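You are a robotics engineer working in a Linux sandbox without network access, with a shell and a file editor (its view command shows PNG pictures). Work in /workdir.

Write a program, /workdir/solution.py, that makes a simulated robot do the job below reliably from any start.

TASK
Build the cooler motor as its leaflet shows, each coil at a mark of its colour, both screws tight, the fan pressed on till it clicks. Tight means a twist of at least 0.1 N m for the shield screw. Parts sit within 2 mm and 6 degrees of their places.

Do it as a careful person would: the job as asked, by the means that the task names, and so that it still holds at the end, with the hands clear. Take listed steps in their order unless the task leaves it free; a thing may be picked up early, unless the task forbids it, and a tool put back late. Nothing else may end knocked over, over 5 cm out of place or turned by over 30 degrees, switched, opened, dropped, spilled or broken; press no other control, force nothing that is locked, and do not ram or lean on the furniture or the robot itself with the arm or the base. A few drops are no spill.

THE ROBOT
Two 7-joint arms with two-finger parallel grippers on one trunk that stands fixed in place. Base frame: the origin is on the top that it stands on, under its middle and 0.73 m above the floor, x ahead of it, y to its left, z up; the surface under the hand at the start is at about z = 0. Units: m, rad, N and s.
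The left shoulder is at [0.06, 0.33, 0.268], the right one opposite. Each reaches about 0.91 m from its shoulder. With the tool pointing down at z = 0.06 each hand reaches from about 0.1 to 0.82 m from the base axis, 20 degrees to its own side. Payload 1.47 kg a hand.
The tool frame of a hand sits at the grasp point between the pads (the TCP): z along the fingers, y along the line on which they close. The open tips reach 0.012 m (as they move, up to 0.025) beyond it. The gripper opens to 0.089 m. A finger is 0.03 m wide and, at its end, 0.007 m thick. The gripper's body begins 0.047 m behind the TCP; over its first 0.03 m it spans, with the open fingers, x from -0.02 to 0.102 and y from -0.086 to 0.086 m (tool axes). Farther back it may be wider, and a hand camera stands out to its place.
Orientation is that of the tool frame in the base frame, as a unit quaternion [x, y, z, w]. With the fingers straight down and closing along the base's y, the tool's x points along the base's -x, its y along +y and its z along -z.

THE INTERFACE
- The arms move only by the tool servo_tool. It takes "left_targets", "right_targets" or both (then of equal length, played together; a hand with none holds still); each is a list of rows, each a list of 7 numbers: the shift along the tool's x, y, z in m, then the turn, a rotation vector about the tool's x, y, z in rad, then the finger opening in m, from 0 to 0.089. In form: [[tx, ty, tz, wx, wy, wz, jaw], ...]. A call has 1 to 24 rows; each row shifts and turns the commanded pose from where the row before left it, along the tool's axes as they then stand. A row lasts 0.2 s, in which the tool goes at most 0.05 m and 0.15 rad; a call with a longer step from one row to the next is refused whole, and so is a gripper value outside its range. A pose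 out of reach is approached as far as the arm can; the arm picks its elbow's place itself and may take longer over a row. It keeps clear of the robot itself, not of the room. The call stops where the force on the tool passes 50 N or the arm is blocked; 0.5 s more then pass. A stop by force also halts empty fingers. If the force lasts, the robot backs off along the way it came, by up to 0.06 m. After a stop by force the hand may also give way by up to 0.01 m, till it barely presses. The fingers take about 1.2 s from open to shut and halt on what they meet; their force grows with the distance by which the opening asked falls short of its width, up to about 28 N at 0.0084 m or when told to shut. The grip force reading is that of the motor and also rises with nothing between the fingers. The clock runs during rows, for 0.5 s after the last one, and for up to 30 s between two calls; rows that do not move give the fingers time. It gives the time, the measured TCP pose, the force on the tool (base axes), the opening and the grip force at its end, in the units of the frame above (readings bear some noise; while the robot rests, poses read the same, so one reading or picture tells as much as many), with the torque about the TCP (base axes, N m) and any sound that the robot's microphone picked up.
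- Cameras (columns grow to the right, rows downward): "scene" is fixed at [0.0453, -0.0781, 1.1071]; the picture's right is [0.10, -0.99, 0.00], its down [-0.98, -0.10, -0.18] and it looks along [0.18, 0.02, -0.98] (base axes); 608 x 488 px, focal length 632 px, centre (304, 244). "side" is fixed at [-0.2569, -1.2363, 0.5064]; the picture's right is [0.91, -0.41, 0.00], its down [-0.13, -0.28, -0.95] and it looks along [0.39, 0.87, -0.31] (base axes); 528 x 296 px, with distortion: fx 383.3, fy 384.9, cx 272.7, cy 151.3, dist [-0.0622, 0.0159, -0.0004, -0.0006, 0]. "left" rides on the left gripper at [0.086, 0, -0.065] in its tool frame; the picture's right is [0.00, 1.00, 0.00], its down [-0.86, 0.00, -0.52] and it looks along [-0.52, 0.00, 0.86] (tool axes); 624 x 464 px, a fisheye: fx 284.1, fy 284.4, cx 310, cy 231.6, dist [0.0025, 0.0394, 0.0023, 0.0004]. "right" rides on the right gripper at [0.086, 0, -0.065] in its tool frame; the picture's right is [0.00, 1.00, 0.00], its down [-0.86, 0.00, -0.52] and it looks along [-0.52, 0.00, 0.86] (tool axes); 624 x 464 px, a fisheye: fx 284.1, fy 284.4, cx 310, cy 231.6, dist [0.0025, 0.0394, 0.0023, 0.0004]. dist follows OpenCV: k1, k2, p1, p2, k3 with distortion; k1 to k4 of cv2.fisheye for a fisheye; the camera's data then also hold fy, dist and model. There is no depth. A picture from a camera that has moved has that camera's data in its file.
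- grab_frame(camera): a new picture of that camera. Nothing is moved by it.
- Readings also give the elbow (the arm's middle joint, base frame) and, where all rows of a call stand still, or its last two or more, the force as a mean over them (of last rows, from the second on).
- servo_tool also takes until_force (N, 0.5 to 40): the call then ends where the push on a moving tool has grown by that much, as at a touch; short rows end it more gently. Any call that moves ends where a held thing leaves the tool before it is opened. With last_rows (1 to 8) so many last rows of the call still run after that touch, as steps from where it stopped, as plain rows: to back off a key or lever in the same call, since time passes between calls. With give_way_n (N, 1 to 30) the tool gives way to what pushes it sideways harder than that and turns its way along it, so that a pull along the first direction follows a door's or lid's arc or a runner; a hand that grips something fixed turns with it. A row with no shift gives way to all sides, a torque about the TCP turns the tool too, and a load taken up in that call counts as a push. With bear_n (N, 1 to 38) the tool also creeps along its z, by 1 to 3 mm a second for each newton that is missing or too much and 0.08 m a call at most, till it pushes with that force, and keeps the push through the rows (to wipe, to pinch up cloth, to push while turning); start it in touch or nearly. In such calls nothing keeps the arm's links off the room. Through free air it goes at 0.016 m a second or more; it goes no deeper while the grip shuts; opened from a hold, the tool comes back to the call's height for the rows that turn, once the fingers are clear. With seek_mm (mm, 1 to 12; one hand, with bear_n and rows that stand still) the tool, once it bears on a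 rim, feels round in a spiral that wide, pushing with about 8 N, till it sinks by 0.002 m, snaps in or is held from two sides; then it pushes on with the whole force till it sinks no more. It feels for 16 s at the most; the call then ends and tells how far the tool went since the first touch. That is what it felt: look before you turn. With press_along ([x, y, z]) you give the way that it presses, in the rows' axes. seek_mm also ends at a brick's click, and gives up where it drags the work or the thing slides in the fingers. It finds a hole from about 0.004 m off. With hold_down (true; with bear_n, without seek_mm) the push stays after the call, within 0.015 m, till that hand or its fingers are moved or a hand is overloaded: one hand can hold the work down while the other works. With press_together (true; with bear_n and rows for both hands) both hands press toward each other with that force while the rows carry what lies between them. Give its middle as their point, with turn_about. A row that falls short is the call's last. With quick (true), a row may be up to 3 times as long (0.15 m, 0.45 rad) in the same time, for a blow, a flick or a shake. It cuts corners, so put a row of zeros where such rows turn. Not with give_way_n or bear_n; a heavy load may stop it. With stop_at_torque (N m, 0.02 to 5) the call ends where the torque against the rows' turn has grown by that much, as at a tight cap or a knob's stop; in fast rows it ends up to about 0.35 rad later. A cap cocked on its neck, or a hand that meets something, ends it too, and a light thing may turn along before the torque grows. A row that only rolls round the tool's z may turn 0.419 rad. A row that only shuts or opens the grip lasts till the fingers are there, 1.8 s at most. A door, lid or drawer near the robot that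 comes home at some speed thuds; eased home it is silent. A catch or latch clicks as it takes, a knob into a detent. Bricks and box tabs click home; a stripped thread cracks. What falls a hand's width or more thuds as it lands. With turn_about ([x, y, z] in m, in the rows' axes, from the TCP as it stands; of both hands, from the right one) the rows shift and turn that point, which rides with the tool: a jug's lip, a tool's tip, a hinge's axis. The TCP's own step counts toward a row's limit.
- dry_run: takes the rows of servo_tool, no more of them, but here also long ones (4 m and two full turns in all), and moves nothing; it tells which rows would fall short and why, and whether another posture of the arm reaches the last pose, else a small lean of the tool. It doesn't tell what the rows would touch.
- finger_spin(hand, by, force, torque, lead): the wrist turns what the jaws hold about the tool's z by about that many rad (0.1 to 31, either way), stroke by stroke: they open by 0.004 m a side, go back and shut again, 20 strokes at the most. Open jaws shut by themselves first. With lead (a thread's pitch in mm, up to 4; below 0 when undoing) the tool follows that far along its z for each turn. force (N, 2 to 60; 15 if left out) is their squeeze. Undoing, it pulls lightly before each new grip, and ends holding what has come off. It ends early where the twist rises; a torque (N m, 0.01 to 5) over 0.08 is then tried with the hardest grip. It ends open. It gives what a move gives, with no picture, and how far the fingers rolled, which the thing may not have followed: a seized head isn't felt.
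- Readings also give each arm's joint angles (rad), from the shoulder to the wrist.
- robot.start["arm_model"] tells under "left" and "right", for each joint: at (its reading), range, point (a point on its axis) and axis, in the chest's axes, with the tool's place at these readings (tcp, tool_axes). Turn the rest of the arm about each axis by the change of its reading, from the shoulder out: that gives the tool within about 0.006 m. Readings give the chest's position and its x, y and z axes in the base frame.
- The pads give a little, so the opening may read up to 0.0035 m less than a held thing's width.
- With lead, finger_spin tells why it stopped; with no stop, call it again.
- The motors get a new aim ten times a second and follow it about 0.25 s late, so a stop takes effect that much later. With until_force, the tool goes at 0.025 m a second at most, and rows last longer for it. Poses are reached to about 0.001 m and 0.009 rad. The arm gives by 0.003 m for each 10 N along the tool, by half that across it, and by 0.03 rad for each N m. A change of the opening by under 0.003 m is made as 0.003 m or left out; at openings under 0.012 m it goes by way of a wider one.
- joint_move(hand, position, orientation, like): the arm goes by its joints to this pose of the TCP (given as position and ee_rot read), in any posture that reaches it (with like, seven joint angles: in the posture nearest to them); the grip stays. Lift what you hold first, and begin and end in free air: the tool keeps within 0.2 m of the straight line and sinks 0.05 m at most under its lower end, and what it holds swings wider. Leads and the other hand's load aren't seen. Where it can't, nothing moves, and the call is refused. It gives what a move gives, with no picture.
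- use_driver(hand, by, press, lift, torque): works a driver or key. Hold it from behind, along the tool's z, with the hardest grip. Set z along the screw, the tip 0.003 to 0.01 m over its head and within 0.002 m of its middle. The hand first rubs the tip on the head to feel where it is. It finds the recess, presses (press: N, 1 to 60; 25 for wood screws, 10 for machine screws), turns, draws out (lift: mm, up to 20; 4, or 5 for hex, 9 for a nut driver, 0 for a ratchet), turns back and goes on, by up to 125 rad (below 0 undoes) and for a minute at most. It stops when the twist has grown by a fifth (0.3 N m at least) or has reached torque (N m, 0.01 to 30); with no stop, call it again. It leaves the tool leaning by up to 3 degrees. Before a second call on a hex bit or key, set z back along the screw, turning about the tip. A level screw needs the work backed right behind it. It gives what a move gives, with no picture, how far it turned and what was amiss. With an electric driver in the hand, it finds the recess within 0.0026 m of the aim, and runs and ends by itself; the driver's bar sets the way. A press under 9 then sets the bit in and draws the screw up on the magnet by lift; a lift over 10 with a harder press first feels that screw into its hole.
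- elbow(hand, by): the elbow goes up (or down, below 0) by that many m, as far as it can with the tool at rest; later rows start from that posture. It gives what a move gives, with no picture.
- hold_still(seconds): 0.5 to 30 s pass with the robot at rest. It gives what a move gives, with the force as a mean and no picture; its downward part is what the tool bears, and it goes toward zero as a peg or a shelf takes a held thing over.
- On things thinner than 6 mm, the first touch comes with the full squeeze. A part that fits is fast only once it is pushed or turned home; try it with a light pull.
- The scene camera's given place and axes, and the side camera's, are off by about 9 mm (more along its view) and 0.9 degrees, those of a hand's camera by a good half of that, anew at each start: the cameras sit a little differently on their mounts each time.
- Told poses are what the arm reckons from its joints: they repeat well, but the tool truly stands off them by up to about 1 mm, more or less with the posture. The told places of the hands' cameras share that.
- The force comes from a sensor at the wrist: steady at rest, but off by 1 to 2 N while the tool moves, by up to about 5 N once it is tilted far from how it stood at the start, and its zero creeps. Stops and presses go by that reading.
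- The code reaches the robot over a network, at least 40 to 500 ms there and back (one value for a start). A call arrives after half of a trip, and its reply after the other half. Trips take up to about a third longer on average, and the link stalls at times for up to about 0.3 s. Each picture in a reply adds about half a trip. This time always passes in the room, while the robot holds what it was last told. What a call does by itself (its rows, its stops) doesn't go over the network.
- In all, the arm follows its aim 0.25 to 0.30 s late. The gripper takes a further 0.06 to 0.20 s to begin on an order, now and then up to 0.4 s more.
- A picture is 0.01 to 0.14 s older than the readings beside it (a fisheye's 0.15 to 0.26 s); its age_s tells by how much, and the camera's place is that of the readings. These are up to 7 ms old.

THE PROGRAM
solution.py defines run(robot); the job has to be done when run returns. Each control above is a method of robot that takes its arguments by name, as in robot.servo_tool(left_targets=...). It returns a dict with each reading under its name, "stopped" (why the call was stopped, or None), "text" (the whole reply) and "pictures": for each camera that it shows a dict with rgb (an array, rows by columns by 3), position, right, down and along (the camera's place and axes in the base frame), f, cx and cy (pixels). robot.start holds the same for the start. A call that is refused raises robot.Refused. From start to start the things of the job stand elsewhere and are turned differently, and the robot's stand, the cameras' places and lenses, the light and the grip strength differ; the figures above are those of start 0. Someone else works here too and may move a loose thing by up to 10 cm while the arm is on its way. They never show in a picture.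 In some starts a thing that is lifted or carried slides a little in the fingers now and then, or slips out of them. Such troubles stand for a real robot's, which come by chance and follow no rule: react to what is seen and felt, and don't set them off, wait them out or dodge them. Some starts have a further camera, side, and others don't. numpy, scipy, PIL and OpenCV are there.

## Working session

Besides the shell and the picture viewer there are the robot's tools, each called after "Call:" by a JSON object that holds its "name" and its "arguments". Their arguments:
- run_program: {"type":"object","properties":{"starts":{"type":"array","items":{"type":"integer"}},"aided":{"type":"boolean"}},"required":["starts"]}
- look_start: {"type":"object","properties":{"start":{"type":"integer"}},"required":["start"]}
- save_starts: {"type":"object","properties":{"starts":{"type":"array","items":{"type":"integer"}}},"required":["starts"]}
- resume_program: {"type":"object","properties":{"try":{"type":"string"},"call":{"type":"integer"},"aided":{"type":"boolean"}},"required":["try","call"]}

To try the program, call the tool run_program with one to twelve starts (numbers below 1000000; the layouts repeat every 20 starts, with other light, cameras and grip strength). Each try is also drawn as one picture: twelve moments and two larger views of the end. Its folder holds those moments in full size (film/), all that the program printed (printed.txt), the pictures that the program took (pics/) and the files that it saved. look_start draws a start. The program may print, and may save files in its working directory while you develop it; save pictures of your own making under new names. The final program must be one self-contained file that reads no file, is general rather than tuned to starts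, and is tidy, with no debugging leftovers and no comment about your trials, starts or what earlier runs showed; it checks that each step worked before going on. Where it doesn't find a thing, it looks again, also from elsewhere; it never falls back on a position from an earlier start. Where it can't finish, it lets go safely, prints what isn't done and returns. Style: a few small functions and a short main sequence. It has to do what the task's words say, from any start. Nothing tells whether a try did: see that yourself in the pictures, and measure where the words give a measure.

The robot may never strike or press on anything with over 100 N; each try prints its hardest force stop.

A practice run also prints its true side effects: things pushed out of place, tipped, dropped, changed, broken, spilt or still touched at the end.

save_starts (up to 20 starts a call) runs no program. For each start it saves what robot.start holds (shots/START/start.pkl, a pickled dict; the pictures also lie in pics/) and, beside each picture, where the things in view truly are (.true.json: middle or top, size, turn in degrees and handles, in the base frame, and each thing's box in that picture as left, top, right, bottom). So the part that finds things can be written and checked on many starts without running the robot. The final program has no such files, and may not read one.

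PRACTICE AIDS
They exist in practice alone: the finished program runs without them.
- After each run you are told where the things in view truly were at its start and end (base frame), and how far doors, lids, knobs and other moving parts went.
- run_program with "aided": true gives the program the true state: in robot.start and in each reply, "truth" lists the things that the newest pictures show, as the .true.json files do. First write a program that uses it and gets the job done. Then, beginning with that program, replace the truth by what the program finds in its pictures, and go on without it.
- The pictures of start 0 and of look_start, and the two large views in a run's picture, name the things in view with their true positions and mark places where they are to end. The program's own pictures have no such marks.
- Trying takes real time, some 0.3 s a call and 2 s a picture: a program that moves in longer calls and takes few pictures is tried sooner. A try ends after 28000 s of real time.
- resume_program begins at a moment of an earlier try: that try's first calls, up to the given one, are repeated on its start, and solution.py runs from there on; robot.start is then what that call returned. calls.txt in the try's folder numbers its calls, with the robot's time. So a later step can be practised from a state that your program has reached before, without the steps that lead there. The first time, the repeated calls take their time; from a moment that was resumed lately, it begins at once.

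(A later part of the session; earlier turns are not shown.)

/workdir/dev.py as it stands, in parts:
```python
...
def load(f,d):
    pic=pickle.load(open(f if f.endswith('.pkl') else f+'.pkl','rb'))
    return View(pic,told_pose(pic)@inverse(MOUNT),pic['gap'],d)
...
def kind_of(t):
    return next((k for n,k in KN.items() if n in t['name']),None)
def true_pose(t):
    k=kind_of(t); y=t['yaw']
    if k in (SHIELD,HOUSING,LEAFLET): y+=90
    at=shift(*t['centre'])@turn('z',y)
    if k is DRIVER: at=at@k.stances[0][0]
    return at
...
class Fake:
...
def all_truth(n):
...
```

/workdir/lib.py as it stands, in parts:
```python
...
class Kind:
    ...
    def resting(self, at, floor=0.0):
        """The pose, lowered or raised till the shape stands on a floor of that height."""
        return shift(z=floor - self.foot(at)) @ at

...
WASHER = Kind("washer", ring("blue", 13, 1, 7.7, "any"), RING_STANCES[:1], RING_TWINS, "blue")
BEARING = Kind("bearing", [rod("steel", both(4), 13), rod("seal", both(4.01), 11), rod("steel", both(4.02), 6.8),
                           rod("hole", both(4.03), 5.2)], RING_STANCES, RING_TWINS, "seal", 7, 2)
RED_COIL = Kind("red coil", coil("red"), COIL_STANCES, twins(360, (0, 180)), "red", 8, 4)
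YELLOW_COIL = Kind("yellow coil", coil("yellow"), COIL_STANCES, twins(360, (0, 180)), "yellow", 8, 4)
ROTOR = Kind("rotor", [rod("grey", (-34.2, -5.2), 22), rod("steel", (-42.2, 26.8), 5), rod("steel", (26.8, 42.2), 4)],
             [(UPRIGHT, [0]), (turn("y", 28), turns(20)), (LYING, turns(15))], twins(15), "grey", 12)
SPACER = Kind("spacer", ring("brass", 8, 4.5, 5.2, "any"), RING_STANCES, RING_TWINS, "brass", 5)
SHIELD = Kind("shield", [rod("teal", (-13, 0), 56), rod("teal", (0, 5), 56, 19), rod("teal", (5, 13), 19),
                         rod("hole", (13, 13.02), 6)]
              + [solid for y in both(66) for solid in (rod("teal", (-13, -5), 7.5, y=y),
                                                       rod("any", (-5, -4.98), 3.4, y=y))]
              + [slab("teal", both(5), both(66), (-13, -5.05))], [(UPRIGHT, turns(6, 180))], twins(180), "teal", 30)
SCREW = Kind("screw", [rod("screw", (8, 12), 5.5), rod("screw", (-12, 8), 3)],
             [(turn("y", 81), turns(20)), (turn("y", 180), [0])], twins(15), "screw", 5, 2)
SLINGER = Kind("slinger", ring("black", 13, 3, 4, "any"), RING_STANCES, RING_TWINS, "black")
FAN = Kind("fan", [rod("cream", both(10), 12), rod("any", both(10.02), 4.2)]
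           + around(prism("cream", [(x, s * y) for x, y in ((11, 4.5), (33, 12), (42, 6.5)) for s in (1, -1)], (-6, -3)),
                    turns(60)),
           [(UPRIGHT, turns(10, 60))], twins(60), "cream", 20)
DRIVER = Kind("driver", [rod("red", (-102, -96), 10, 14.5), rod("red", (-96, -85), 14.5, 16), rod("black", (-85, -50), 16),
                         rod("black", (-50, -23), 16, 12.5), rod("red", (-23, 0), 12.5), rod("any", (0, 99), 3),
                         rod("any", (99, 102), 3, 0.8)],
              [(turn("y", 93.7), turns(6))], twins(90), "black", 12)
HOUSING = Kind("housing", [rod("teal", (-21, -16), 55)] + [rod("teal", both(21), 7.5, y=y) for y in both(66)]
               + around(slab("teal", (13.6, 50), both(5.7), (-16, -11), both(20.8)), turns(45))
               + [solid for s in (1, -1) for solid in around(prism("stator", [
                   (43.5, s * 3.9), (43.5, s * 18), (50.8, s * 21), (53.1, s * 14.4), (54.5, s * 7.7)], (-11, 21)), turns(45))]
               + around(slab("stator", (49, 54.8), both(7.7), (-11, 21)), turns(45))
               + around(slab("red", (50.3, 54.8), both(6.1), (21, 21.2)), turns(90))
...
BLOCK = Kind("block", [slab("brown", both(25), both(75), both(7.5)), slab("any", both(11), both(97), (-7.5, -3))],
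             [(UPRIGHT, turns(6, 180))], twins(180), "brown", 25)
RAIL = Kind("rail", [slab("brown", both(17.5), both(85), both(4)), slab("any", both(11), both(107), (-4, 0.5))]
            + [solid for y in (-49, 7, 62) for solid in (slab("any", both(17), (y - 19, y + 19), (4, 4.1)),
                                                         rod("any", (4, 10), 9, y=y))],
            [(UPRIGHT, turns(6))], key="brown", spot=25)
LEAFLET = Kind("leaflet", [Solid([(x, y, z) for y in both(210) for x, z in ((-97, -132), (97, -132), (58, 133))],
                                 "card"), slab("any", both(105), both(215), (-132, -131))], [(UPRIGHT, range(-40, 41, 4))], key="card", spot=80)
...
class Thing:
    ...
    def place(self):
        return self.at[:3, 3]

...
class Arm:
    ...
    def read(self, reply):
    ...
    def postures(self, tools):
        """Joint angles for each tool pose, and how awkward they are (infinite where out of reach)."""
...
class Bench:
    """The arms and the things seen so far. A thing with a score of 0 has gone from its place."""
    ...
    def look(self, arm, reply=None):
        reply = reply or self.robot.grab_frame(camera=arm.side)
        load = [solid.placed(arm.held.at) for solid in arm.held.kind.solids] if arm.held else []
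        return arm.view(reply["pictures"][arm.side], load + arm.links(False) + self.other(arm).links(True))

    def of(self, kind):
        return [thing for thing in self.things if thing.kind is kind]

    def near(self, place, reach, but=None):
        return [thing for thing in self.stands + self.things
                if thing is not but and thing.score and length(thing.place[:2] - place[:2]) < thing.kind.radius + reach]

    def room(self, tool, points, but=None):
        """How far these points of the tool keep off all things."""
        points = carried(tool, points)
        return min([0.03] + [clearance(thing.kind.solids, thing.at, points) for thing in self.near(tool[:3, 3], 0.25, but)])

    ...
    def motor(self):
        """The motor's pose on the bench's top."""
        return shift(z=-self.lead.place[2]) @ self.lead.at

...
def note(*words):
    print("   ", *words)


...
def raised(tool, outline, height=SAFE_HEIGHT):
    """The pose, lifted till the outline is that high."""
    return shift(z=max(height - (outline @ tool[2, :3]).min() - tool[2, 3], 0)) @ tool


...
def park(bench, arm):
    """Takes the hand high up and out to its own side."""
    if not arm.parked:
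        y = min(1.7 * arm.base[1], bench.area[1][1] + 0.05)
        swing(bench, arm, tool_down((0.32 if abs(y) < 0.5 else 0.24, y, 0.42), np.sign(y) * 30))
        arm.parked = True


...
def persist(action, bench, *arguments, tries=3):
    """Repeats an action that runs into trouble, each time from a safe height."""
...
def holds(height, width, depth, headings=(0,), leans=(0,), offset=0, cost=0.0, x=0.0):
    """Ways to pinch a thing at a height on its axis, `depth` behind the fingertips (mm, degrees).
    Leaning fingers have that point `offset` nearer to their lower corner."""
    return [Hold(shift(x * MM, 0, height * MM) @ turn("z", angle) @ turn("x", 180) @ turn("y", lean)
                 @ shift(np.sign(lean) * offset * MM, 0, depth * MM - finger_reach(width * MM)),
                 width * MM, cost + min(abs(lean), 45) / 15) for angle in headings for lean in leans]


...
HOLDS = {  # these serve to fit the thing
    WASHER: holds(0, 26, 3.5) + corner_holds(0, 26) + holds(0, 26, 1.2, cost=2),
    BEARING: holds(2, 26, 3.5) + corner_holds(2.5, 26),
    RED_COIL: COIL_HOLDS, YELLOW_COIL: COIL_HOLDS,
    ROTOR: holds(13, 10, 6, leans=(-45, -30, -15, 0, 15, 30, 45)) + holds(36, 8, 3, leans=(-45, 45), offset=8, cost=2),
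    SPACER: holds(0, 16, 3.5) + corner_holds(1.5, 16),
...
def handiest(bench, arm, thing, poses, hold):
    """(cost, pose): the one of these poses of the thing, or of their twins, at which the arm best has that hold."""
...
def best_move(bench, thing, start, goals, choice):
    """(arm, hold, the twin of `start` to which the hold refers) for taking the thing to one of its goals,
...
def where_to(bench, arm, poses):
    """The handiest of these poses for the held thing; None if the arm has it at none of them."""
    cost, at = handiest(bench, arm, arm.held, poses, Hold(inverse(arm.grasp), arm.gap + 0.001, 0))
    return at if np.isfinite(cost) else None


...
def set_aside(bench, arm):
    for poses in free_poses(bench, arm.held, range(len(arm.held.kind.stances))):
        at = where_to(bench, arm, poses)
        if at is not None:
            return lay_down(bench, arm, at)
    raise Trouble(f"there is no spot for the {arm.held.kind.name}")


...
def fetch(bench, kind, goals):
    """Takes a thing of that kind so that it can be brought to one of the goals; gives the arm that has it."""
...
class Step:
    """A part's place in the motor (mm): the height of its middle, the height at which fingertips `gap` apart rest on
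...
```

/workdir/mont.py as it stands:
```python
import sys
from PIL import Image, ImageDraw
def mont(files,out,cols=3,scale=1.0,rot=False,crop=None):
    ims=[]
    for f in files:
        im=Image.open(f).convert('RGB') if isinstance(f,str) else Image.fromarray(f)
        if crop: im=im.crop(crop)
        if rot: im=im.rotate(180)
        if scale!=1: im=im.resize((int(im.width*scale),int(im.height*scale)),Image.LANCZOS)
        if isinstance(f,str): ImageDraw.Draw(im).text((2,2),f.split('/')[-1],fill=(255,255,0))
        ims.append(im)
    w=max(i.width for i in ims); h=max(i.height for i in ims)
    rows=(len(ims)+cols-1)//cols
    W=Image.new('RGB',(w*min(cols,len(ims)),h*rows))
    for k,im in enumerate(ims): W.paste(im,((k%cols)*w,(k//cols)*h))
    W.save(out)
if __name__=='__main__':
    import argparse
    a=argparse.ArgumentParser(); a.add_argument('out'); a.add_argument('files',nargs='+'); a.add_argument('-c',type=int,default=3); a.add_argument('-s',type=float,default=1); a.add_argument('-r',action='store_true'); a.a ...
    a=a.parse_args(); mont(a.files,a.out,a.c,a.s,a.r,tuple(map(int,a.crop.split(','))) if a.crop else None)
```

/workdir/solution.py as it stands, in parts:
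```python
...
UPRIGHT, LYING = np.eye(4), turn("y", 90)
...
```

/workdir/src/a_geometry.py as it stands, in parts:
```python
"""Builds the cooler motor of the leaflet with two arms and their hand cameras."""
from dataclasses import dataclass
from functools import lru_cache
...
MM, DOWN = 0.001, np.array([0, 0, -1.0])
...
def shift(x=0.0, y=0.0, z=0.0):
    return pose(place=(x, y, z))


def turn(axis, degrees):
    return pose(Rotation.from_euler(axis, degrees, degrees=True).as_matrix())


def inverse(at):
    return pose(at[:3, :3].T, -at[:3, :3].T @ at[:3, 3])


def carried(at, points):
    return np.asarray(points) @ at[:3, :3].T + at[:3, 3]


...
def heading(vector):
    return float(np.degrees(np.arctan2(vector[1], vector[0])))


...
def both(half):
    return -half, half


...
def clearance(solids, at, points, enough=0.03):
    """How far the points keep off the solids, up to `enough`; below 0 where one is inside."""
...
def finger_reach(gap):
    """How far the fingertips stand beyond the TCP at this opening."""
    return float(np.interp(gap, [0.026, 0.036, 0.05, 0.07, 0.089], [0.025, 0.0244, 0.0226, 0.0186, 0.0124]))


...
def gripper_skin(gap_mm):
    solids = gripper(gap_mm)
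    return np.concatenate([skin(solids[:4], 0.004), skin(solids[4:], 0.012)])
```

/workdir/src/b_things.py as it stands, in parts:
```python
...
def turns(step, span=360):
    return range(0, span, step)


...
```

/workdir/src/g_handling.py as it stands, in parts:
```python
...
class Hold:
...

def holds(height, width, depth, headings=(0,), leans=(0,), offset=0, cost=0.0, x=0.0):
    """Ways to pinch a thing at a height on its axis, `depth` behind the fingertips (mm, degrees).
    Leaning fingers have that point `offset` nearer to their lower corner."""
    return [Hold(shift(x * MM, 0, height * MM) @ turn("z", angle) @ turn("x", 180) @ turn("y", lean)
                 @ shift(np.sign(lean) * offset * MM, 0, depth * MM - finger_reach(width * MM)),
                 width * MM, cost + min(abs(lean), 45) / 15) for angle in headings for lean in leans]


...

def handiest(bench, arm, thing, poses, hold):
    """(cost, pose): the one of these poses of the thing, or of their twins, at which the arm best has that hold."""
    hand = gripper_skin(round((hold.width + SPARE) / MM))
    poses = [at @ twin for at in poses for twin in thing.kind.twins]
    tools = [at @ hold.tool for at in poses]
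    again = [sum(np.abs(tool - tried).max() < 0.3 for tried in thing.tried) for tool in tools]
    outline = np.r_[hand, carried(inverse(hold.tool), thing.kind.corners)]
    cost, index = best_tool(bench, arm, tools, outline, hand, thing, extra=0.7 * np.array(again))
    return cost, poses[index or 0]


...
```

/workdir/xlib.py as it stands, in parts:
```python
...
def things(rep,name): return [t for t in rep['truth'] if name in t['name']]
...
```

```bash
cd /workdir && cat > src/z_main.py <<'E'


# ---------------------------------------------------------------- the job

BEFORE_SCREWING = [Step(WASHER, 6, 10, drop=9.5), Step(BEARING, 11, 15, drop=1.2),
                   *[Step(kind, 30, 50, drop=7.5) for kind in (RED_COIL, YELLOW_COIL) for _ in range(4)],
                   Step(ROTOR, 49.2, 91.5), Step(SPACER, 48.5, 53, gap=13), Step(BEARING, 57, 61, gap=14),
                   Step(SHIELD, 55, 68, gap=18), Step(SCREW, 48, 60, drop=1.5), Step(SCREW, 48, 60, drop=1.5)]
AFTER_SCREWING = [Step(SLINGER, 71, 74, gap=14), Step(FAN, 86, 96, force=40)]


def screw_down(bench):
    home = persist(find, bench, DRIVER)[0].at
    for screw in bench.of(SCREW):
        persist(tighten, bench, screw, tries=8)
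    persist(return_driver, bench, home, tries=6)


def clear_away(bench):
    """Lays down what is still held and takes both hands out of the way."""
    for arm in bench.arms:
        if arm.held:
            set_aside(bench, arm)
    for arm in bench.arms:
        park(bench, arm)


def run(robot):
    bench = Bench(robot)
    jobs = ([("finding the parts", survey, 1, ())] + [(step.kind.name, fit, 8, [step]) for step in BEFORE_SCREWING]
            + [("tightening the screws", screw_down, 1, ())] + [(step.kind.name, fit, 8, [step]) for step in AFTER_SCREWING])
    with suppress(Trouble):
        while jobs:
            name, action, tries, arguments = jobs[0]
            note("=====", name)
            persist(action, bench, *arguments, tries=tries)
            jobs.pop(0)
    with suppress(Trouble):
        persist(clear_away, bench)
    print("Not done: " + ", ".join(job[0] for job in jobs) if jobs else "The motor is built.")
E
sed -i 's/^from dataclasses import dataclass/from contextlib import suppress\nfrom dataclasses import dataclass/' src/a_geometry.py
cat > build.sh <<'E'
#!/bin/sh
cd /workdir; cat src/[a-z]_*.py > lib.py
E
./build.sh
cat > t21.py <<'E'
from dev import *
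import lib,sys
lib.note=lambda *a: None
def truth_bench(n):
    B=Bench(Fake(n)); T=all_truth(n); w=next(t for t in T if 'washer' in t['name']); H=np.array([w['centre'][0]+.115,w['centre'][1]+.182,0])
    B.things=[Thing(HOUSING,shift(*H)@shift(z=.021),1,True),Thing(LEAFLET,shift(*H)@shift(.274,0,.132),1),Thing(BLOCK,shift(*H)@shift(.09,-.24,.0075),1),Thing(RAIL,shift(*H)@shift(-.115,-.245,.004),1)]
    for t in T:
        k=kind_of(t)
        if k in (HOUSING,LEAFLET): continue
        at=true_pose(t)
        if k is SCREW: at=k.resting(shift(*t['centre'])@turn('z',t['yaw'])@k.stances[0][0])
        if k is ROTOR and t['tilt']>10: at=k.resting(shift(*t['centre'])@turn('z',t['yaw'])@turn('y',t['tilt']))
        B.things.append(Thing(k,at,1))
    B.marks={RED_COIL:[0,90,180,270],YELLOW_COIL:[45,135,225,315]}
    for a in B.arms: B.look(a,B.robot.start)
    return B,H
if __name__=='__main__':
  for n in range(int(sys.argv[1]),int(sys.argv[2])):
    B,H=truth_bench(n); out=[]; t0=time.time()
    for st in BEFORE_SCREWING+AFTER_SCREWING:
        th=next((t for t in B.of(st.kind) if not t.fitted),None)
        if not th: out.append(st.kind.name[:3]+':-'); continue
        seats=st.seats(B); goals=[shift(z=st.drop*MM)@B.motor@s for s in seats]; log=[]; lib.note=lambda *a: log.append(a)
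        mv=best_move(B,th,th.at,dict.fromkeys(B.arms,goals),HOLDS[st.kind])
        if mv:
            c,at=handiest(B,mv[0],th,goals,mv[1]); th.at=shift(z=-st.drop*MM)@at
            out.append(f"{st.kind.name[:3]}:{mv[0].side[0]}{log[0][2]}"+(f"/{mv[1].cost:.0f}" if mv[1].cost else ''))
        else:
            out.append(f"{st.kind.name[:3]}:NONE{th.place[:2].round(2).tolist()}"); th.at=B.motor@seats[0]
        th.fitted=True
    print(n,H[:2].round(2),round(time.time()-t0),' '.join(out),flush=True)
E
(OMP_NUM_THREADS=1 python t21.py 0 10 > v/o1.txt 2>&1 & OMP_NUM_THREADS=1 python t21.py 10 20 > v/o2.txt 2>&1; wait); cat v/o1.txt v/o2.txt
```

```text
0 [ 0.36 -0.09] 13 was:l2.0 bea:l3.1 red:l0.8 red:NONE[0.09, 0.01] red:r0.8 red:r0.8 yel:r1.6 yel:r1.7 yel:r1.7 yel:r1.6 rot:r0.6 spa:r4.6/3 bea:l3.5/2 shi:l0.6 scr:r7.2/2 scr:- sli:l1.7 fan:-
1 [ 0.36 -0.19] 9 was:l4.0/2 bea:r4.8/2 red:r0.6 red:l0.7 red:l0.8 red:r0.8 yel:l1.6 yel:l1.7 yel:r2.1 yel:r2.1 rot:r0.6 spa:r1.7 bea:r2.5 shi:l0.6 scr:NONE[0.51, -0.33] scr:- sli:NONE[0.09, -0.42] fan:-
2 [0.36 0.01] 11 was:l2.0 bea:l2.4 red:NONE[0.1, 0.01] red:r0.7 red:r0.7 red:NONE[0.2, 0.36] yel:l1.7 yel:r1.7 yel:r1.7 yel:l1.7 rot:l0.6 spa:l1.8 bea:l1.0 shi:l0.6 scr:r4.4/2 scr:- sli:l1.5 fan:-
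3 [0.3  0.06] 12 was:l2.0 bea:l2.4 red:r2.1 red:r0.9 red:r0.7 red:NONE[0.16, 0.48] yel:r1.7 yel:r1.7 yel:l2.1 yel:l1.9 rot:l0.6 spa:l4.7/3 bea:l1.0 shi:r0.5 scr:NONE[0.35, -0.12] scr:- sli:l1.6 fan:-
4 [ 0.36 -0.04] 12 was:l2.0 bea:l2.4 red:r0.8 red:r0.7 red:r0.8 red:r0.9 yel:l1.6 yel:r1.6 yel:r1.8 yel:r1.8 rot:l0.6 spa:r2.8 bea:l2.1 shi:l0.6 scr:r4.5/2 scr:- sli:r1.6 fan:-
5 [ 0.36 -0.09] 15 was:l2.0 bea:l3.1 red:l0.7 red:r1.1 red:r0.8 red:r0.9 yel:l1.6 yel:r1.6 yel:r1.7 yel:r1.8 rot:r0.7 spa:l1.7 bea:l3.5/2 shi:l0.6 scr:NONE[0.41, -0.28] scr:- sli:l6.2/3 fan:-
6 [ 0.36 -0.19] 15 was:l4.0/2 bea:r4.8/2 red:l0.7 red:l0.8 red:r0.8 red:r0.9 yel:l1.7 yel:r1.6 yel:r2.0 yel:r2.1 rot:l0.6 spa:l7.8/4 bea:r2.5 shi:l0.6 scr:NONE[0.4, -0.46] scr:- sli:r3.0 fan:-
7 [0.36 0.01] 14 was:l2.0 bea:l2.4 red:r0.8 red:r1.7 red:r0.8 red:r1.6 yel:r1.7 yel:r1.6 yel:l2.2 yel:l2.1 rot:l0.6 spa:l1.9 bea:l1.0 shi:l0.6 scr:r4.0/2 scr:- sli:l1.5 fan:-
8 [0.3  0.01] 13 was:l2.0 bea:l2.4 red:r0.7 red:r0.7 red:r1.5 red:r0.9 yel:r1.6 yel:r1.7 yel:r2.1 yel:NONE[0.15, 0.29] rot:r1.0 spa:l3.3/2 bea:l1.0 shi:l0.6 scr:r6.8/2 scr:- sli:l1.6 fan:-
9 [0.3  0.06] 13 was:l2.0 bea:l2.4 red:r0.7 red:r0.8 red:NONE[0.15, 0.36] red:l1.4 yel:r1.7 yel:r1.7 yel:r2.0 yel:NONE[0.23, 0.37] rot:l0.7 spa:r3.5/2 bea:l1.0 shi:l0.6 scr:NONE[0.41, -0.34] scr:- sli:l1.7 fan:-
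10 [0.36 0.01] 12 was:l2.0 bea:l2.4 red:l0.7 red:r0.9 red:r0.8 red:NONE[0.26, 0.4] yel:r1.6 yel:r1.6 yel:r1.7 yel:l2.8 rot:l2.1/1 spa:l1.8 bea:l1.0 shi:l0.6 scr:NONE[0.36, -0.17] scr:- sli:l1.5 fan:-
11 [0.36 0.01] 10 was:l2.0 bea:l2.4 red:r0.8 red:r0.9 red:NONE[0.14, 0.25] red:NONE[0.25, 0.35] yel:l1.7 yel:r1.6 yel:r1.8 yel:l2.7 rot:r0.9 spa:l1.9 bea:l1.0 shi:l0.6 scr:r5.3/2 scr:- sli:l1.7 fan:-
12 [ 0.36 -0.09] 12 was:l2.0 bea:l3.1 red:r0.7 red:r0.7 red:r0.8 red:r0.9 yel:l1.7 yel:r1.6 yel:r1.6 yel:r1.8 rot:r0.6 spa:r1.8 bea:l3.5/2 shi:l0.6 scr:r4.9/2 scr:- sli:l8.5/4 fan:-
13 [ 0.36 -0.29] 14 was:r4.4/2 bea:r3.6 red:l0.9 red:l1.9 red:r0.8 red:NONE[0.06, -0.1] yel:l1.9 yel:r1.9 yel:r2.0 yel:r2.3 rot:r1.3 spa:r2.6 bea:r1.5 shi:r0.8 scr:NONE[0.3, -0.4] scr:- sli:l3.7/2 fan:-
14 [0.3  0.01] 11 was:l2.0 bea:l2.4 red:r1.1 red:r0.7 red:r0.7 red:r0.9 yel:r1.6 yel:r1.7 yel:r1.9 yel:r3.9 rot:l0.6 spa:l2.0 bea:l1.0 shi:l0.6 scr:NONE[0.34, -0.1] scr:- sli:l1.6 fan:-
15 [ 0.36 -0.09] 13 was:l2.0 bea:l3.1 red:r0.7 red:r0.7 red:NONE[0.08, 0.07] red:r1.0 yel:l1.6 yel:r2.0 yel:r1.8 yel:r1.6 rot:r0.6 spa:r2.1 bea:l3.5/2 shi:l0.6 scr:NONE[0.48, -0.17] scr:- sli:r1.8 fan:-
16 [ 0.36 -0.09] 14 was:l2.0 bea:l3.1 red:l0.9 red:l0.6 red:r0.7 red:r1.4 yel:l1.6 yel:r1.6 yel:r1.8 yel:r1.7 rot:r4.1/2 spa:l1.8 bea:l3.5/2 shi:l0.6 scr:NONE[0.32, -0.24] scr:- sli:l1.5 fan:-
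17 [0.36 0.01] 13 was:l2.0 bea:l2.4 red:r0.8 red:r0.9 red:r0.8 red:NONE[0.19, 0.36] yel:r1.6 yel:r1.8 yel:r2.0 yel:l2.7 rot:l0.6 spa:r1.8 bea:l1.0 shi:l0.6 scr:NONE[0.48, -0.12] scr:- sli:l1.6 fan:-
18 [ 0.36 -0.09] 15 was:l2.0 bea:l3.1 red:r0.7 red:r0.8 red:r0.7 red:NONE[0.25, 0.35] yel:l1.6 yel:r1.6 yel:r1.8 yel:r1.6 rot:l0.6 spa:l6.5/3 bea:l3.5/2 shi:l0.7 scr:NONE[0.39, -0.32] scr:- sli:r3.8/2 fan:-
19 [0.36 0.01] 16 was:l2.0 bea:l2.4 red:r0.8 red:r1.0 red:r0.6 red:r0.7 yel:r1.8 yel:r1.8 yel:r2.2 yel:r2.2 rot:l0.6 spa:r1.8 bea:l1.0 shi:l0.6 scr:NONE[0.29, -0.13] scr:- sli:r1.9 fan:-
```

```bash
cd /workdir && cat > t22.py <<'E'
from t21 import *
def fpick(B,th,arm,hold,twin):
    th.at=twin; arm.held=th; arm.grasp=inverse(hold.tool); arm.gap=hold.width-.0005
    tool=twin@hold.tool; out.append(f'<{arm.side[0]} c{hold.cost:.0f} tilt{np.degrees(np.arccos(-tool[2,2])):.0f} room{B.room(tool,gripper_skin(round(hold.width*1e3+7)),th)*1e3:.0f}')
def flay(B,arm,at):
    arm.held.at=at; arm.held=None; out.append(f'{at[:2,3].round(2).tolist()} z{at[2,2]:.1f}>')
lib.pick=fpick; lib.lay_down=flay
for n in range(int(sys.argv[1]),int(sys.argv[2])):
    B,H=truth_bench(n); res=[]; t0=time.time()
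    for st in BEFORE_SCREWING+AFTER_SCREWING:
        th=next((t for t in B.of(st.kind) if not t.fitted),None)
        if not th: continue
        seats=st.seats(B); goals=[shift(z=st.drop*MM)@B.motor@s for s in seats]; out=[]; p0=[t.place[:2].round(2).tolist() for t in B.of(st.kind) if not t.fitted][0]
        try:
            arm=fetch(B,st.kind,dict.fromkeys(B.arms,goals)); th=arm.held; at=where_to(B,arm,goals); arm.held=None
            th.at=shift(z=-st.drop*MM)@at
        except Trouble as e:
            out.append(str(e)); th.at=B.motor@seats[0]; th.score=1
        th.fitted=True
        if len(out)>1 or '<' not in out[0]: res.append(f'{st.kind.name} {p0} '+' '.join(out))
    print(n,round(time.time()-t0),' | '.join(res),flush=True)
E
(OMP_NUM_THREADS=1 python t22.py 0 10 > v/o1.txt 2>&1 & OMP_NUM_THREADS=1 python t22.py 10 20 > v/o2.txt 2>&1; wait); cat v/o1.txt v/o2.txt
```

```text
0 19 red coil [0.09, 0.01] <l c1 tilt20 room11 [0.24, -0.03] z1.0> <r c0 tilt0 room30
1 50 screw [0.51, -0.33] neither hand gets at the screw | slinger [0.09, -0.42] neither hand gets at the slinger
/workdir/t22.py:4: RuntimeWarning: invalid value encountered in arccos
  tool=twin@hold.tool; out.append(f'<{arm.side[0]} c{hold.cost:.0f} tilt{np.degrees(np.arccos(-tool[2,2])):.0f} room{B.room(tool,gripper_skin(round(hold.width*1e3+7)),th)*1e3:.0f}')
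2 23 red coil [0.1, 0.01] <r c2 tilt20 room11 [0.3, -0.09] z1.0> <l c0 tilt0 room28 | red coil [0.2, 0.36] <r c1 tilt20 room30 [0.3, -0.09] z1.0> <r c0 tilt0 room24
3 28 red coil [0.16, 0.48] <l c1 tilt20 room30 [0.36, -0.03] z1.0> <r c0 tilt0 room27 | screw [0.35, -0.12] neither hand gets at the screw
4 12 
5 33 screw [0.41, -0.28] neither hand gets at the screw
6 36 screw [0.4, -0.46] neither hand gets at the screw
7 9 
8 11 yellow coil [0.15, 0.29] <r c2 tilt20 room11 [0.42, -0.03] z1.0> <r c0 tilt0 room30
9 19 red coil [0.15, 0.36] <r c1 tilt20 room3 [0.36, -0.03] z1.0> <r c0 tilt0 room23 | yellow coil [0.23, 0.37] <l c1 tilt20 room30 [0.36, -0.03] z1.0> <r c0 tiltnan room28 | screw [0.41, -0.34] <r c3 tiltnan room30 [0.36, -0.03] z0.2> <r c2 tilt50 room17
10 20 red coil [0.26, 0.4] <l c1 tilt20 room20 [0.3, 0.09] z1.0> <r c0 tilt0 room15 | screw [0.36, -0.17] <l c3 tilt0 room30 [0.3, 0.09] z0.2> <r c2 tilt50 room22
11 13 red coil [0.14, 0.25] <r c0 tilt0 room1 [0.3, 0.09] z1.0> <r c0 tilt0 room15 | red coil [0.25, 0.35] <r c1 tilt20 room14 [0.3, 0.09] z1.0> <r c0 tilt0 room15
12 15 
/workdir/t22.py:4: RuntimeWarning: invalid value encountered in arccos
  tool=twin@hold.tool; out.append(f'<{arm.side[0]} c{hold.cost:.0f} tilt{np.degrees(np.arccos(-tool[2,2])):.0f} room{B.room(tool,gripper_skin(round(hold.width*1e3+7)),th)*1e3:.0f}')
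13 24 red coil [0.06, -0.1] <l c0 tilt0 room13 [0.36, -0.03] z1.0> <r c0 tiltnan room30 | screw [0.3, -0.4] <r c3 tilt0 room28 [0.36, -0.03] z0.2> <l c2 tilt50 room30
14 15 screw [0.34, -0.1] <l c3 tilt0 room12 [0.42, 0.09] z0.2> <r c2 tilt50 room30
15 16 red coil [0.08, 0.07] <r c1 tilt20 room19 [0.3, 0.09] z1.0> <l c0 tilt0 room13 | screw [0.48, -0.17] <r c3 tilt0 room17 [0.36, 0.03] z0.2> <l c2 tilt50 room30
16 17 screw [0.32, -0.24] <l c3 tilt0 room30 [0.36, 0.03] z0.2> <l c2 tilt50 room29
17 15 red coil [0.19, 0.36] <r c1 tilt20 room30 [0.3, -0.09] z1.0> <l c0 tilt0 room26 | screw [0.48, -0.12] <r c3 tilt0 room9 [0.3, 0.09] z0.2> <r c2 tilt50 room22
18 40 red coil [0.25, 0.35] <r c1 tilt20 room11 [0.36, 0.03] z1.0> <r c0 tilt0 room16 | screw [0.39, -0.32] neither hand gets at the screw
19 16 screw [0.29, -0.13] <l c3 tilt0 room27 [0.3, 0.09] z0.2> <r c2 tilt50 room22
```

```bash
cd /workdir && cat > t23.py <<'E'
from t21 import *
ims=[]
for n,name in ((1,'screw'),(1,'slinger'),(3,'screw'),(5,'screw'),(6,'screw'),(18,'screw')):
    B,H=truth_bench(n)
    for t in all_truth(n):
        if name in t['name']:
            print(n,t['name'],t['centre'],t['yaw'],t['tilt'],t.get('size'))
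    th=next(t for t in B.things if t.kind.name==name)
    print('   ',[(o.kind.name,round(clearance(o.kind.solids,o.at,carried(th.at,th.kind.corners),.1)*1e3)) for o in B.near(th.place,.06,th)])
    best=None
    for m in (n,n+20):
        st=pickle.load(open(f'shots/{m}/start.pkl','rb'))
        p=st['pictures']['scene']; c=th.place-np.array(p['position']); z=c@p['along']; u=p['cx']+p['f']*(c@p['right'])/z; v=p['cy']+p['f']*(c@p['down'])/z
        im=cv2.getRectSubPix(p['rgb'],(100,100),(float(u),float(v))); ims.append(txt(cv2.resize(im,(250,250),interpolation=cv2.INTER_CUBIC),f'{m} {name}'))
mont(ims,'v/a.jpg',6)
E
OMP_NUM_THREADS=1 python t23.py
```

```text
1 shield screw [0.506, -0.334, 0.004] -55.0 81 [0.011, 0.011, 0.024]
    [('post', 100), ('leaflet', 7), ('block', 29), ('rotor', 57)]
1 black water slinger [0.094, -0.418, 0.003] 67.0 0 [0.026, 0.026, 0.006]
    [('post', 100), ("arm's column", 17), ('rail', 100)]
3 shield screw [0.352, -0.121, 0.004] -46.0 81 [0.011, 0.011, 0.024]
    [('post', 100), ("arm's column", 100), ('leaflet', 100), ('block', 6)]
5 shield screw [0.408, -0.282, 0.004] 33.0 81 [0.011, 0.011, 0.024]
    [('post', 100), ("arm's column", 100), ('leaflet', 98), ('block', -1)]
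6 shield screw [0.405, -0.457, 0.004] 30.0 81 [0.011, 0.011, 0.024]
    [('post', 100), ('block', 2), ('rail', 100)]
18 shield screw [0.39, -0.318, 0.004] -42.0 81 [0.011, 0.011, 0.024]
    [('post', 100), ("arm's column", 100), ('leaflet', 100), ('block', 18), ('rail', 100)]
```

View /workdir/v/a.jpg

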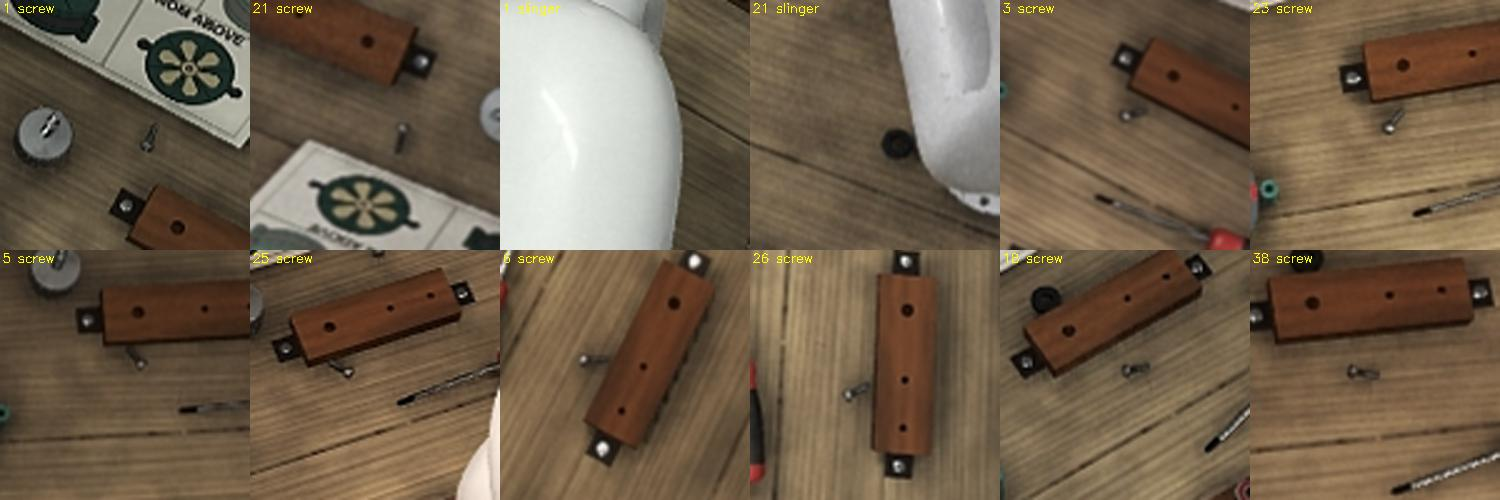

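```bash
cd /workdir && cat > t23.py <<'E'
from t21 import *
B,H=truth_bench(1); A=B.arms[1]; print(A.limits.T)
th=B.of(SLINGER)[0]
for lean in (-35,-30,30,45,55,60):
    h=holds(2,26,2.5,leans=(lean,),offset=11)[0]; tools=[th.at@turn('z',a)@h.tool for a in turns(15)]; hand=gripper_skin(33)
    q,c=A.postures(tools); q2,c2=A.postures([raised(t,hand) for t in tools])
    print(lean,[(a,round(x,1),round(y,1),round(B.room(t,hand,th)*1e3),round(carried(t,hand)[:,2].min()*1e3)) for a,x,y,t in zip(turns(15),c.tolist(),c2.tolist(),tools) if np.isfinite(x)])
    i=np.argmin(np.abs(np.array([heading(-t[:3,2]) for t in tools])+69)); print('   radial',q[i].round(2),q2[i].round(2))
E
OMP_NUM_THREADS=1 python t23.py
```

```text
[[-3.0543 -2.0246 -3.0543 -0.0524 -3.0543 -1.6581 -3.0543]
 [ 3.0543  2.0595  3.0543  3.1591  3.0543  3.1067  3.0543]]
-35 [(180, 1.0, 0.6, 2, 1), (195, 0.9, 0.5, 4, 1), (210, 0.8, 0.4, 6, 1), (225, 0.8, 0.3, 9, 1), (240, 0.8, 0.4, 6, 1), (255, 0.9, 0.5, 4, 1), (270, 1.0, 0.6, 2, 1)]
   radial [-1.19 -0.25  0.    3.01 -0.    0.99 -0.  ] [-1.19 -0.7   0.    2.88 -0.    1.57 -0.  ]
-30 []
   radial [-1.19 -0.39  0.    3.08 -0.    0.96 -0.  ] [-1.19 -0.83  0.    2.93 -0.    1.57 -0.01]
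30 []
   radial [-1.19 -0.39  0.    3.08 -0.    0.96  3.14] [-1.19 -0.83  0.    2.93 -0.    1.57  3.14]
45 []
   radial [-1.19 -0.01 -0.    2.86 -0.    1.08  3.14] [-1.19 -0.45  0.    2.77 -0.    1.6   3.14]
55 []
   radial [-1.19  0.2  -0.    2.71 -0.    1.2   3.14] [-1.19 -0.22 -0.    2.67 -0.    1.65  3.14]
60 []
   radial [-1.19  0.29 -0.    2.63 -0.    1.26  3.14] [-1.19 -0.11 -0.    2.62 -0.    1.68  3.14]
```

```bash
cd /workdir && python - <<'E'
s=open('src/g_handling.py').read()
a=s.index('def holds('); b=s.index('def handiest')
s=s[:a]+'''def holds(height, width, depth, headings=(0,), leans=(0,), offsets=(0,), cost=0.0, frame=UPRIGHT):
    """Ways to pinch a thing at a height on its axis; that point lies `depth` behind the fingertips and
    one of the `offsets` beside the pads' middle (mm, degrees)."""
    return [Hold(frame @ shift(z=height * MM) @ turn("z", angle) @ turn("x", 180) @ turn("y", lean)
                 @ shift(offset * MM, 0, depth * MM - finger_reach(width * MM)), width * MM,
                 cost + min(abs(lean), 45) / 18 + abs(offset) / 14) for angle, lean, offset in product(headings, leans, offsets)]


def corner_holds(height, width, headings=(0,)):
    """Holds by the lower corner of leaning fingers, or by the edge of upright ones."""
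    return [hold for side in (1, -1)
            for hold in holds(height, width, 2.5, headings, side * np.array((0, 12, 24, 35, 46)), [side * 11], 0.5)]


ANY_LEAN, ANY_OFFSET = (-90, -65, -45, -33, -20, 0, 20, 33, 45, 65, 90), (0, -11, 11)
COIL_HOLDS = holds(16.5, 16.8, 3.4, (90, 270), frame=shift(x=-0.0011))
HOLDS = {  # these serve to fit the thing
    WASHER: holds(0, 26, 3.5) + corner_holds(0, 26) + holds(0, 26, 1.2, cost=2),
    BEARING: holds(2, 26, 3.5) + corner_holds(2.5, 26),
    RED_COIL: COIL_HOLDS, YELLOW_COIL: COIL_HOLDS,
    ROTOR: holds(13, 10, 6, leans=range(-45, 46, 15)) + holds(36, 8, 3, leans=both(45), cost=2),
    SPACER: holds(0, 16, 3.5) + corner_holds(1.5, 16),
    SHIELD: holds(10, 38, 3, turns(20, 180)) + corner_holds(11.5, 38, turns(60, 180)),
    SCREW: holds(10, 11, 3.3, leans=[-31], offsets=[11.3]),
    SLINGER: holds(0, 26, 2) + corner_holds(2, 26),
    FAN: holds(6, 24, 5, (0, 30)) + corner_holds(6, 24),
    DRIVER: holds(-14, 27.5, 10, leans=[90])}
COIL_SHIFTS = holds(3, 26, 6, (90, 270), ANY_LEAN) + holds(3, 26, 6, (0, 180), ANY_LEAN, cost=1)
SHIFTING_HOLDS = {  # these serve only to move it to a better spot
    RED_COIL: COIL_SHIFTS, YELLOW_COIL: COIL_SHIFTS,
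    SCREW: (holds(10, 11, 4, leans=both(81), offsets=ANY_OFFSET)
            + holds(10, 11, 3, leans=(-111, -51, 51, 111), offsets=both(11), cost=0.5)
            + holds(-4, 6, 2.5, leans=(-135, -81, 81, 135), offsets=both(9), cost=1.5)
            + holds(0, 24, 2, (0, 180), offsets=ANY_OFFSET, cost=3, frame=turn("x", 90))),
    DRIVER: holds(-14, 27.5, 10, leans=[-90]) + holds(-14, 27.5, 4, leans=(-115, -65, 65, 115), cost=2)}


'''+s[b:]
open('src/g_handling.py','w').write(s)
s=open('t21.py').read()
s=s.replace("turn('z',t['yaw'])@k.stances[0][0])","turn('z',t['yaw']+FLIP)@k.stances[0][0])").replace("def truth_bench","import os\nFLIP=int(os.environ.get('FLIP',180))\ndef truth_bench")
open('t21.py','w').write(s)
s=open('t22.py').read()
s=s.replace("np.arccos(-tool[2,2])","np.arccos(min(1,-tool[2,2]))").replace("        if not th: continue\n","        if not th: continue\n        if st.kind not in (SCREW,SLINGER):\n            th.at=B.motor@st.seats(B)[0]; th.fitted=True; continue\n").replace("if len(out)>1 or","if True or")
open('t24.py','w').write(s)
E
./build.sh; (OMP_NUM_THREADS=1 FLIP=0 python t24.py 0 20 > v/o1.txt 2>&1 & OMP_NUM_THREADS=1 FLIP=180 python t24.py 0 20 > v/o2.txt 2>&1; wait); sed 's/| slinger.*//' v/o1.txt; cat v/o2.txt
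```

```text
0 6 screw [0.33, -0.28] <r c3 tilt50 room0 
1 9 screw [0.51, -0.33] <r c3 tilt0 room1 [0.36, -0.03] z0.2> <l c3 tilt50 room30 
2 4 screw [0.5, -0.2] <r c3 tilt50 room4 
3 7 screw [0.35, -0.12] <l c5 tilt0 room4 [0.36, -0.03] z0.2> <r c3 tilt50 room17 
4 5 screw [0.38, -0.25] <r c3 tilt50 room9 
5 12 screw [0.41, -0.28] <r c5 tilt0 room1 [0.36, 0.03] z0.2> <l c3 tilt50 room30 
6 13 screw [0.4, -0.46] <r c5 tilt0 room4 [0.36, -0.03] z0.2> <l c3 tilt50 room30 
7 3 screw [0.59, -0.23] <r c3 tilt50 room15 
8 3 screw [0.46, -0.26] <r c3 tilt50 room2 
9 9 screw [0.41, -0.34] <r c2 tilt0 room30 [0.36, -0.03] z0.2> <r c3 tilt50 room17 
10 7 screw [0.36, -0.17] <l c2 tilt0 room30 [0.3, 0.09] z0.2> <r c3 tilt50 room22 
11 6 screw [0.28, -0.29] <r c3 tilt50 room4 
12 4 screw [0.38, -0.23] <r c3 tilt50 room16 
13 13 screw [0.3, -0.4] <r c2 tilt0 room28 [0.36, -0.03] z0.2> <l c3 tilt50 room30 
14 13 screw [0.34, -0.1] <l c2 tilt0 room12 [0.42, 0.09] z0.2> <r c3 tilt50 room30 
15 12 screw [0.48, -0.17] <r c2 tilt0 room17 [0.36, 0.03] z0.2> <l c3 tilt50 room30 
16 13 screw [0.32, -0.24] <l c2 tilt0 room30 [0.36, 0.03] z0.2> <l c3 tilt50 room29 
17 13 screw [0.48, -0.12] <r c2 tilt0 room9 [0.3, 0.09] z0.2> <r c3 tilt50 room22 
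18 16 screw [0.39, -0.32] <r c3 tilt0 room6 [0.36, 0.03] z0.2> <l c3 tilt50 room30 
19 14 screw [0.29, -0.13] <l c2 tilt0 room27 [0.3, 0.09] z0.2> <r c3 tilt50 room22 
0 6 screw [0.33, -0.28] <r c3 tilt50 room28 | slinger [0.48, -0.16] <l c0 tilt0 room11
1 3 screw [0.51, -0.33] <l c3 tilt50 room8 | slinger [0.09, -0.42] <r c3 tilt35 room9
2 3 screw [0.5, -0.2] <r c3 tilt50 room7 | slinger [0.47, -0.05] <l c0 tilt0 room24
3 3 screw [0.35, -0.12] <l c3 tilt50 room4 | slinger [0.09, -0.1] <l c0 tilt0 room26
4 6 screw [0.38, -0.25] <r c3 tilt50 room9 | slinger [0.23, -0.04] <r c0 tilt0 room18
5 5 screw [0.41, -0.28] <r c3 tilt50 room1 | slinger [0.1, -0.26] <l c3 tilt24 room2
6 4 screw [0.4, -0.46] <r c3 tilt50 room4 | slinger [0.1, -0.56] <r c0 tilt0 room30
7 25 screw [0.59, -0.23] neither hand gets at the screw | slinger [0.17, -0.06] <l c0 tilt0 room30
8 6 screw [0.46, -0.26] <r c2 tilt0 room17 [0.42, -0.03] z0.2> <r c3 tilt50 room17 | slinger [0.13, -0.12] <l c0 tilt0 room20
9 4 screw [0.41, -0.34] <l c3 tilt50 room21 | slinger [0.24, -0.07] <l c0 tilt0 room23
10 2 screw [0.36, -0.17] <r c3 tilt50 room16 | slinger [0.14, -0.19] <l c0 tilt0 room30
11 5 screw [0.28, -0.29] <r c3 tilt50 room4 | slinger [0.28, -0.11] <l c0 tilt0 room24
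12 11 screw [0.38, -0.23] <r c2 tilt0 room16 [0.36, 0.03] z0.2> <l c3 tilt50 room30 | slinger [0.14, -0.38] <r c3 tilt35 room4
13 7 screw [0.3, -0.4] <r c3 tilt50 room16 | slinger [0.26, -0.34] <l c2 tilt12 room9
14 6 screw [0.34, -0.1] <r c3 tilt50 room17 | slinger [0.41, -0.02] <l c0 tilt0 room18
15 11 screw [0.48, -0.17] <l c2 tilt0 room17 [0.36, 0.03] z0.2> <r c3 tilt50 room30 | slinger [0.57, -0.37] <r c0 tilt0 room15
16 4 screw [0.32, -0.24] <l c3 tilt50 room10 | slinger [0.23, -0.02] <l c0 tilt0 room30
17 12 screw [0.48, -0.12] <l c2 tilt0 room9 [0.3, 0.09] z0.2> <r c3 tilt50 room22 | slinger [0.23, 0.05] <l c0 tilt0 room18
18 9 screw [0.39, -0.32] <l c3 tilt50 room12 | slinger [0.49, -0.29] <r c1 tilt0 room6
19 8 screw [0.29, -0.13] <l c3 tilt50 room10 | slinger [0.13, 0.0] <r c0 tilt0 room10
```

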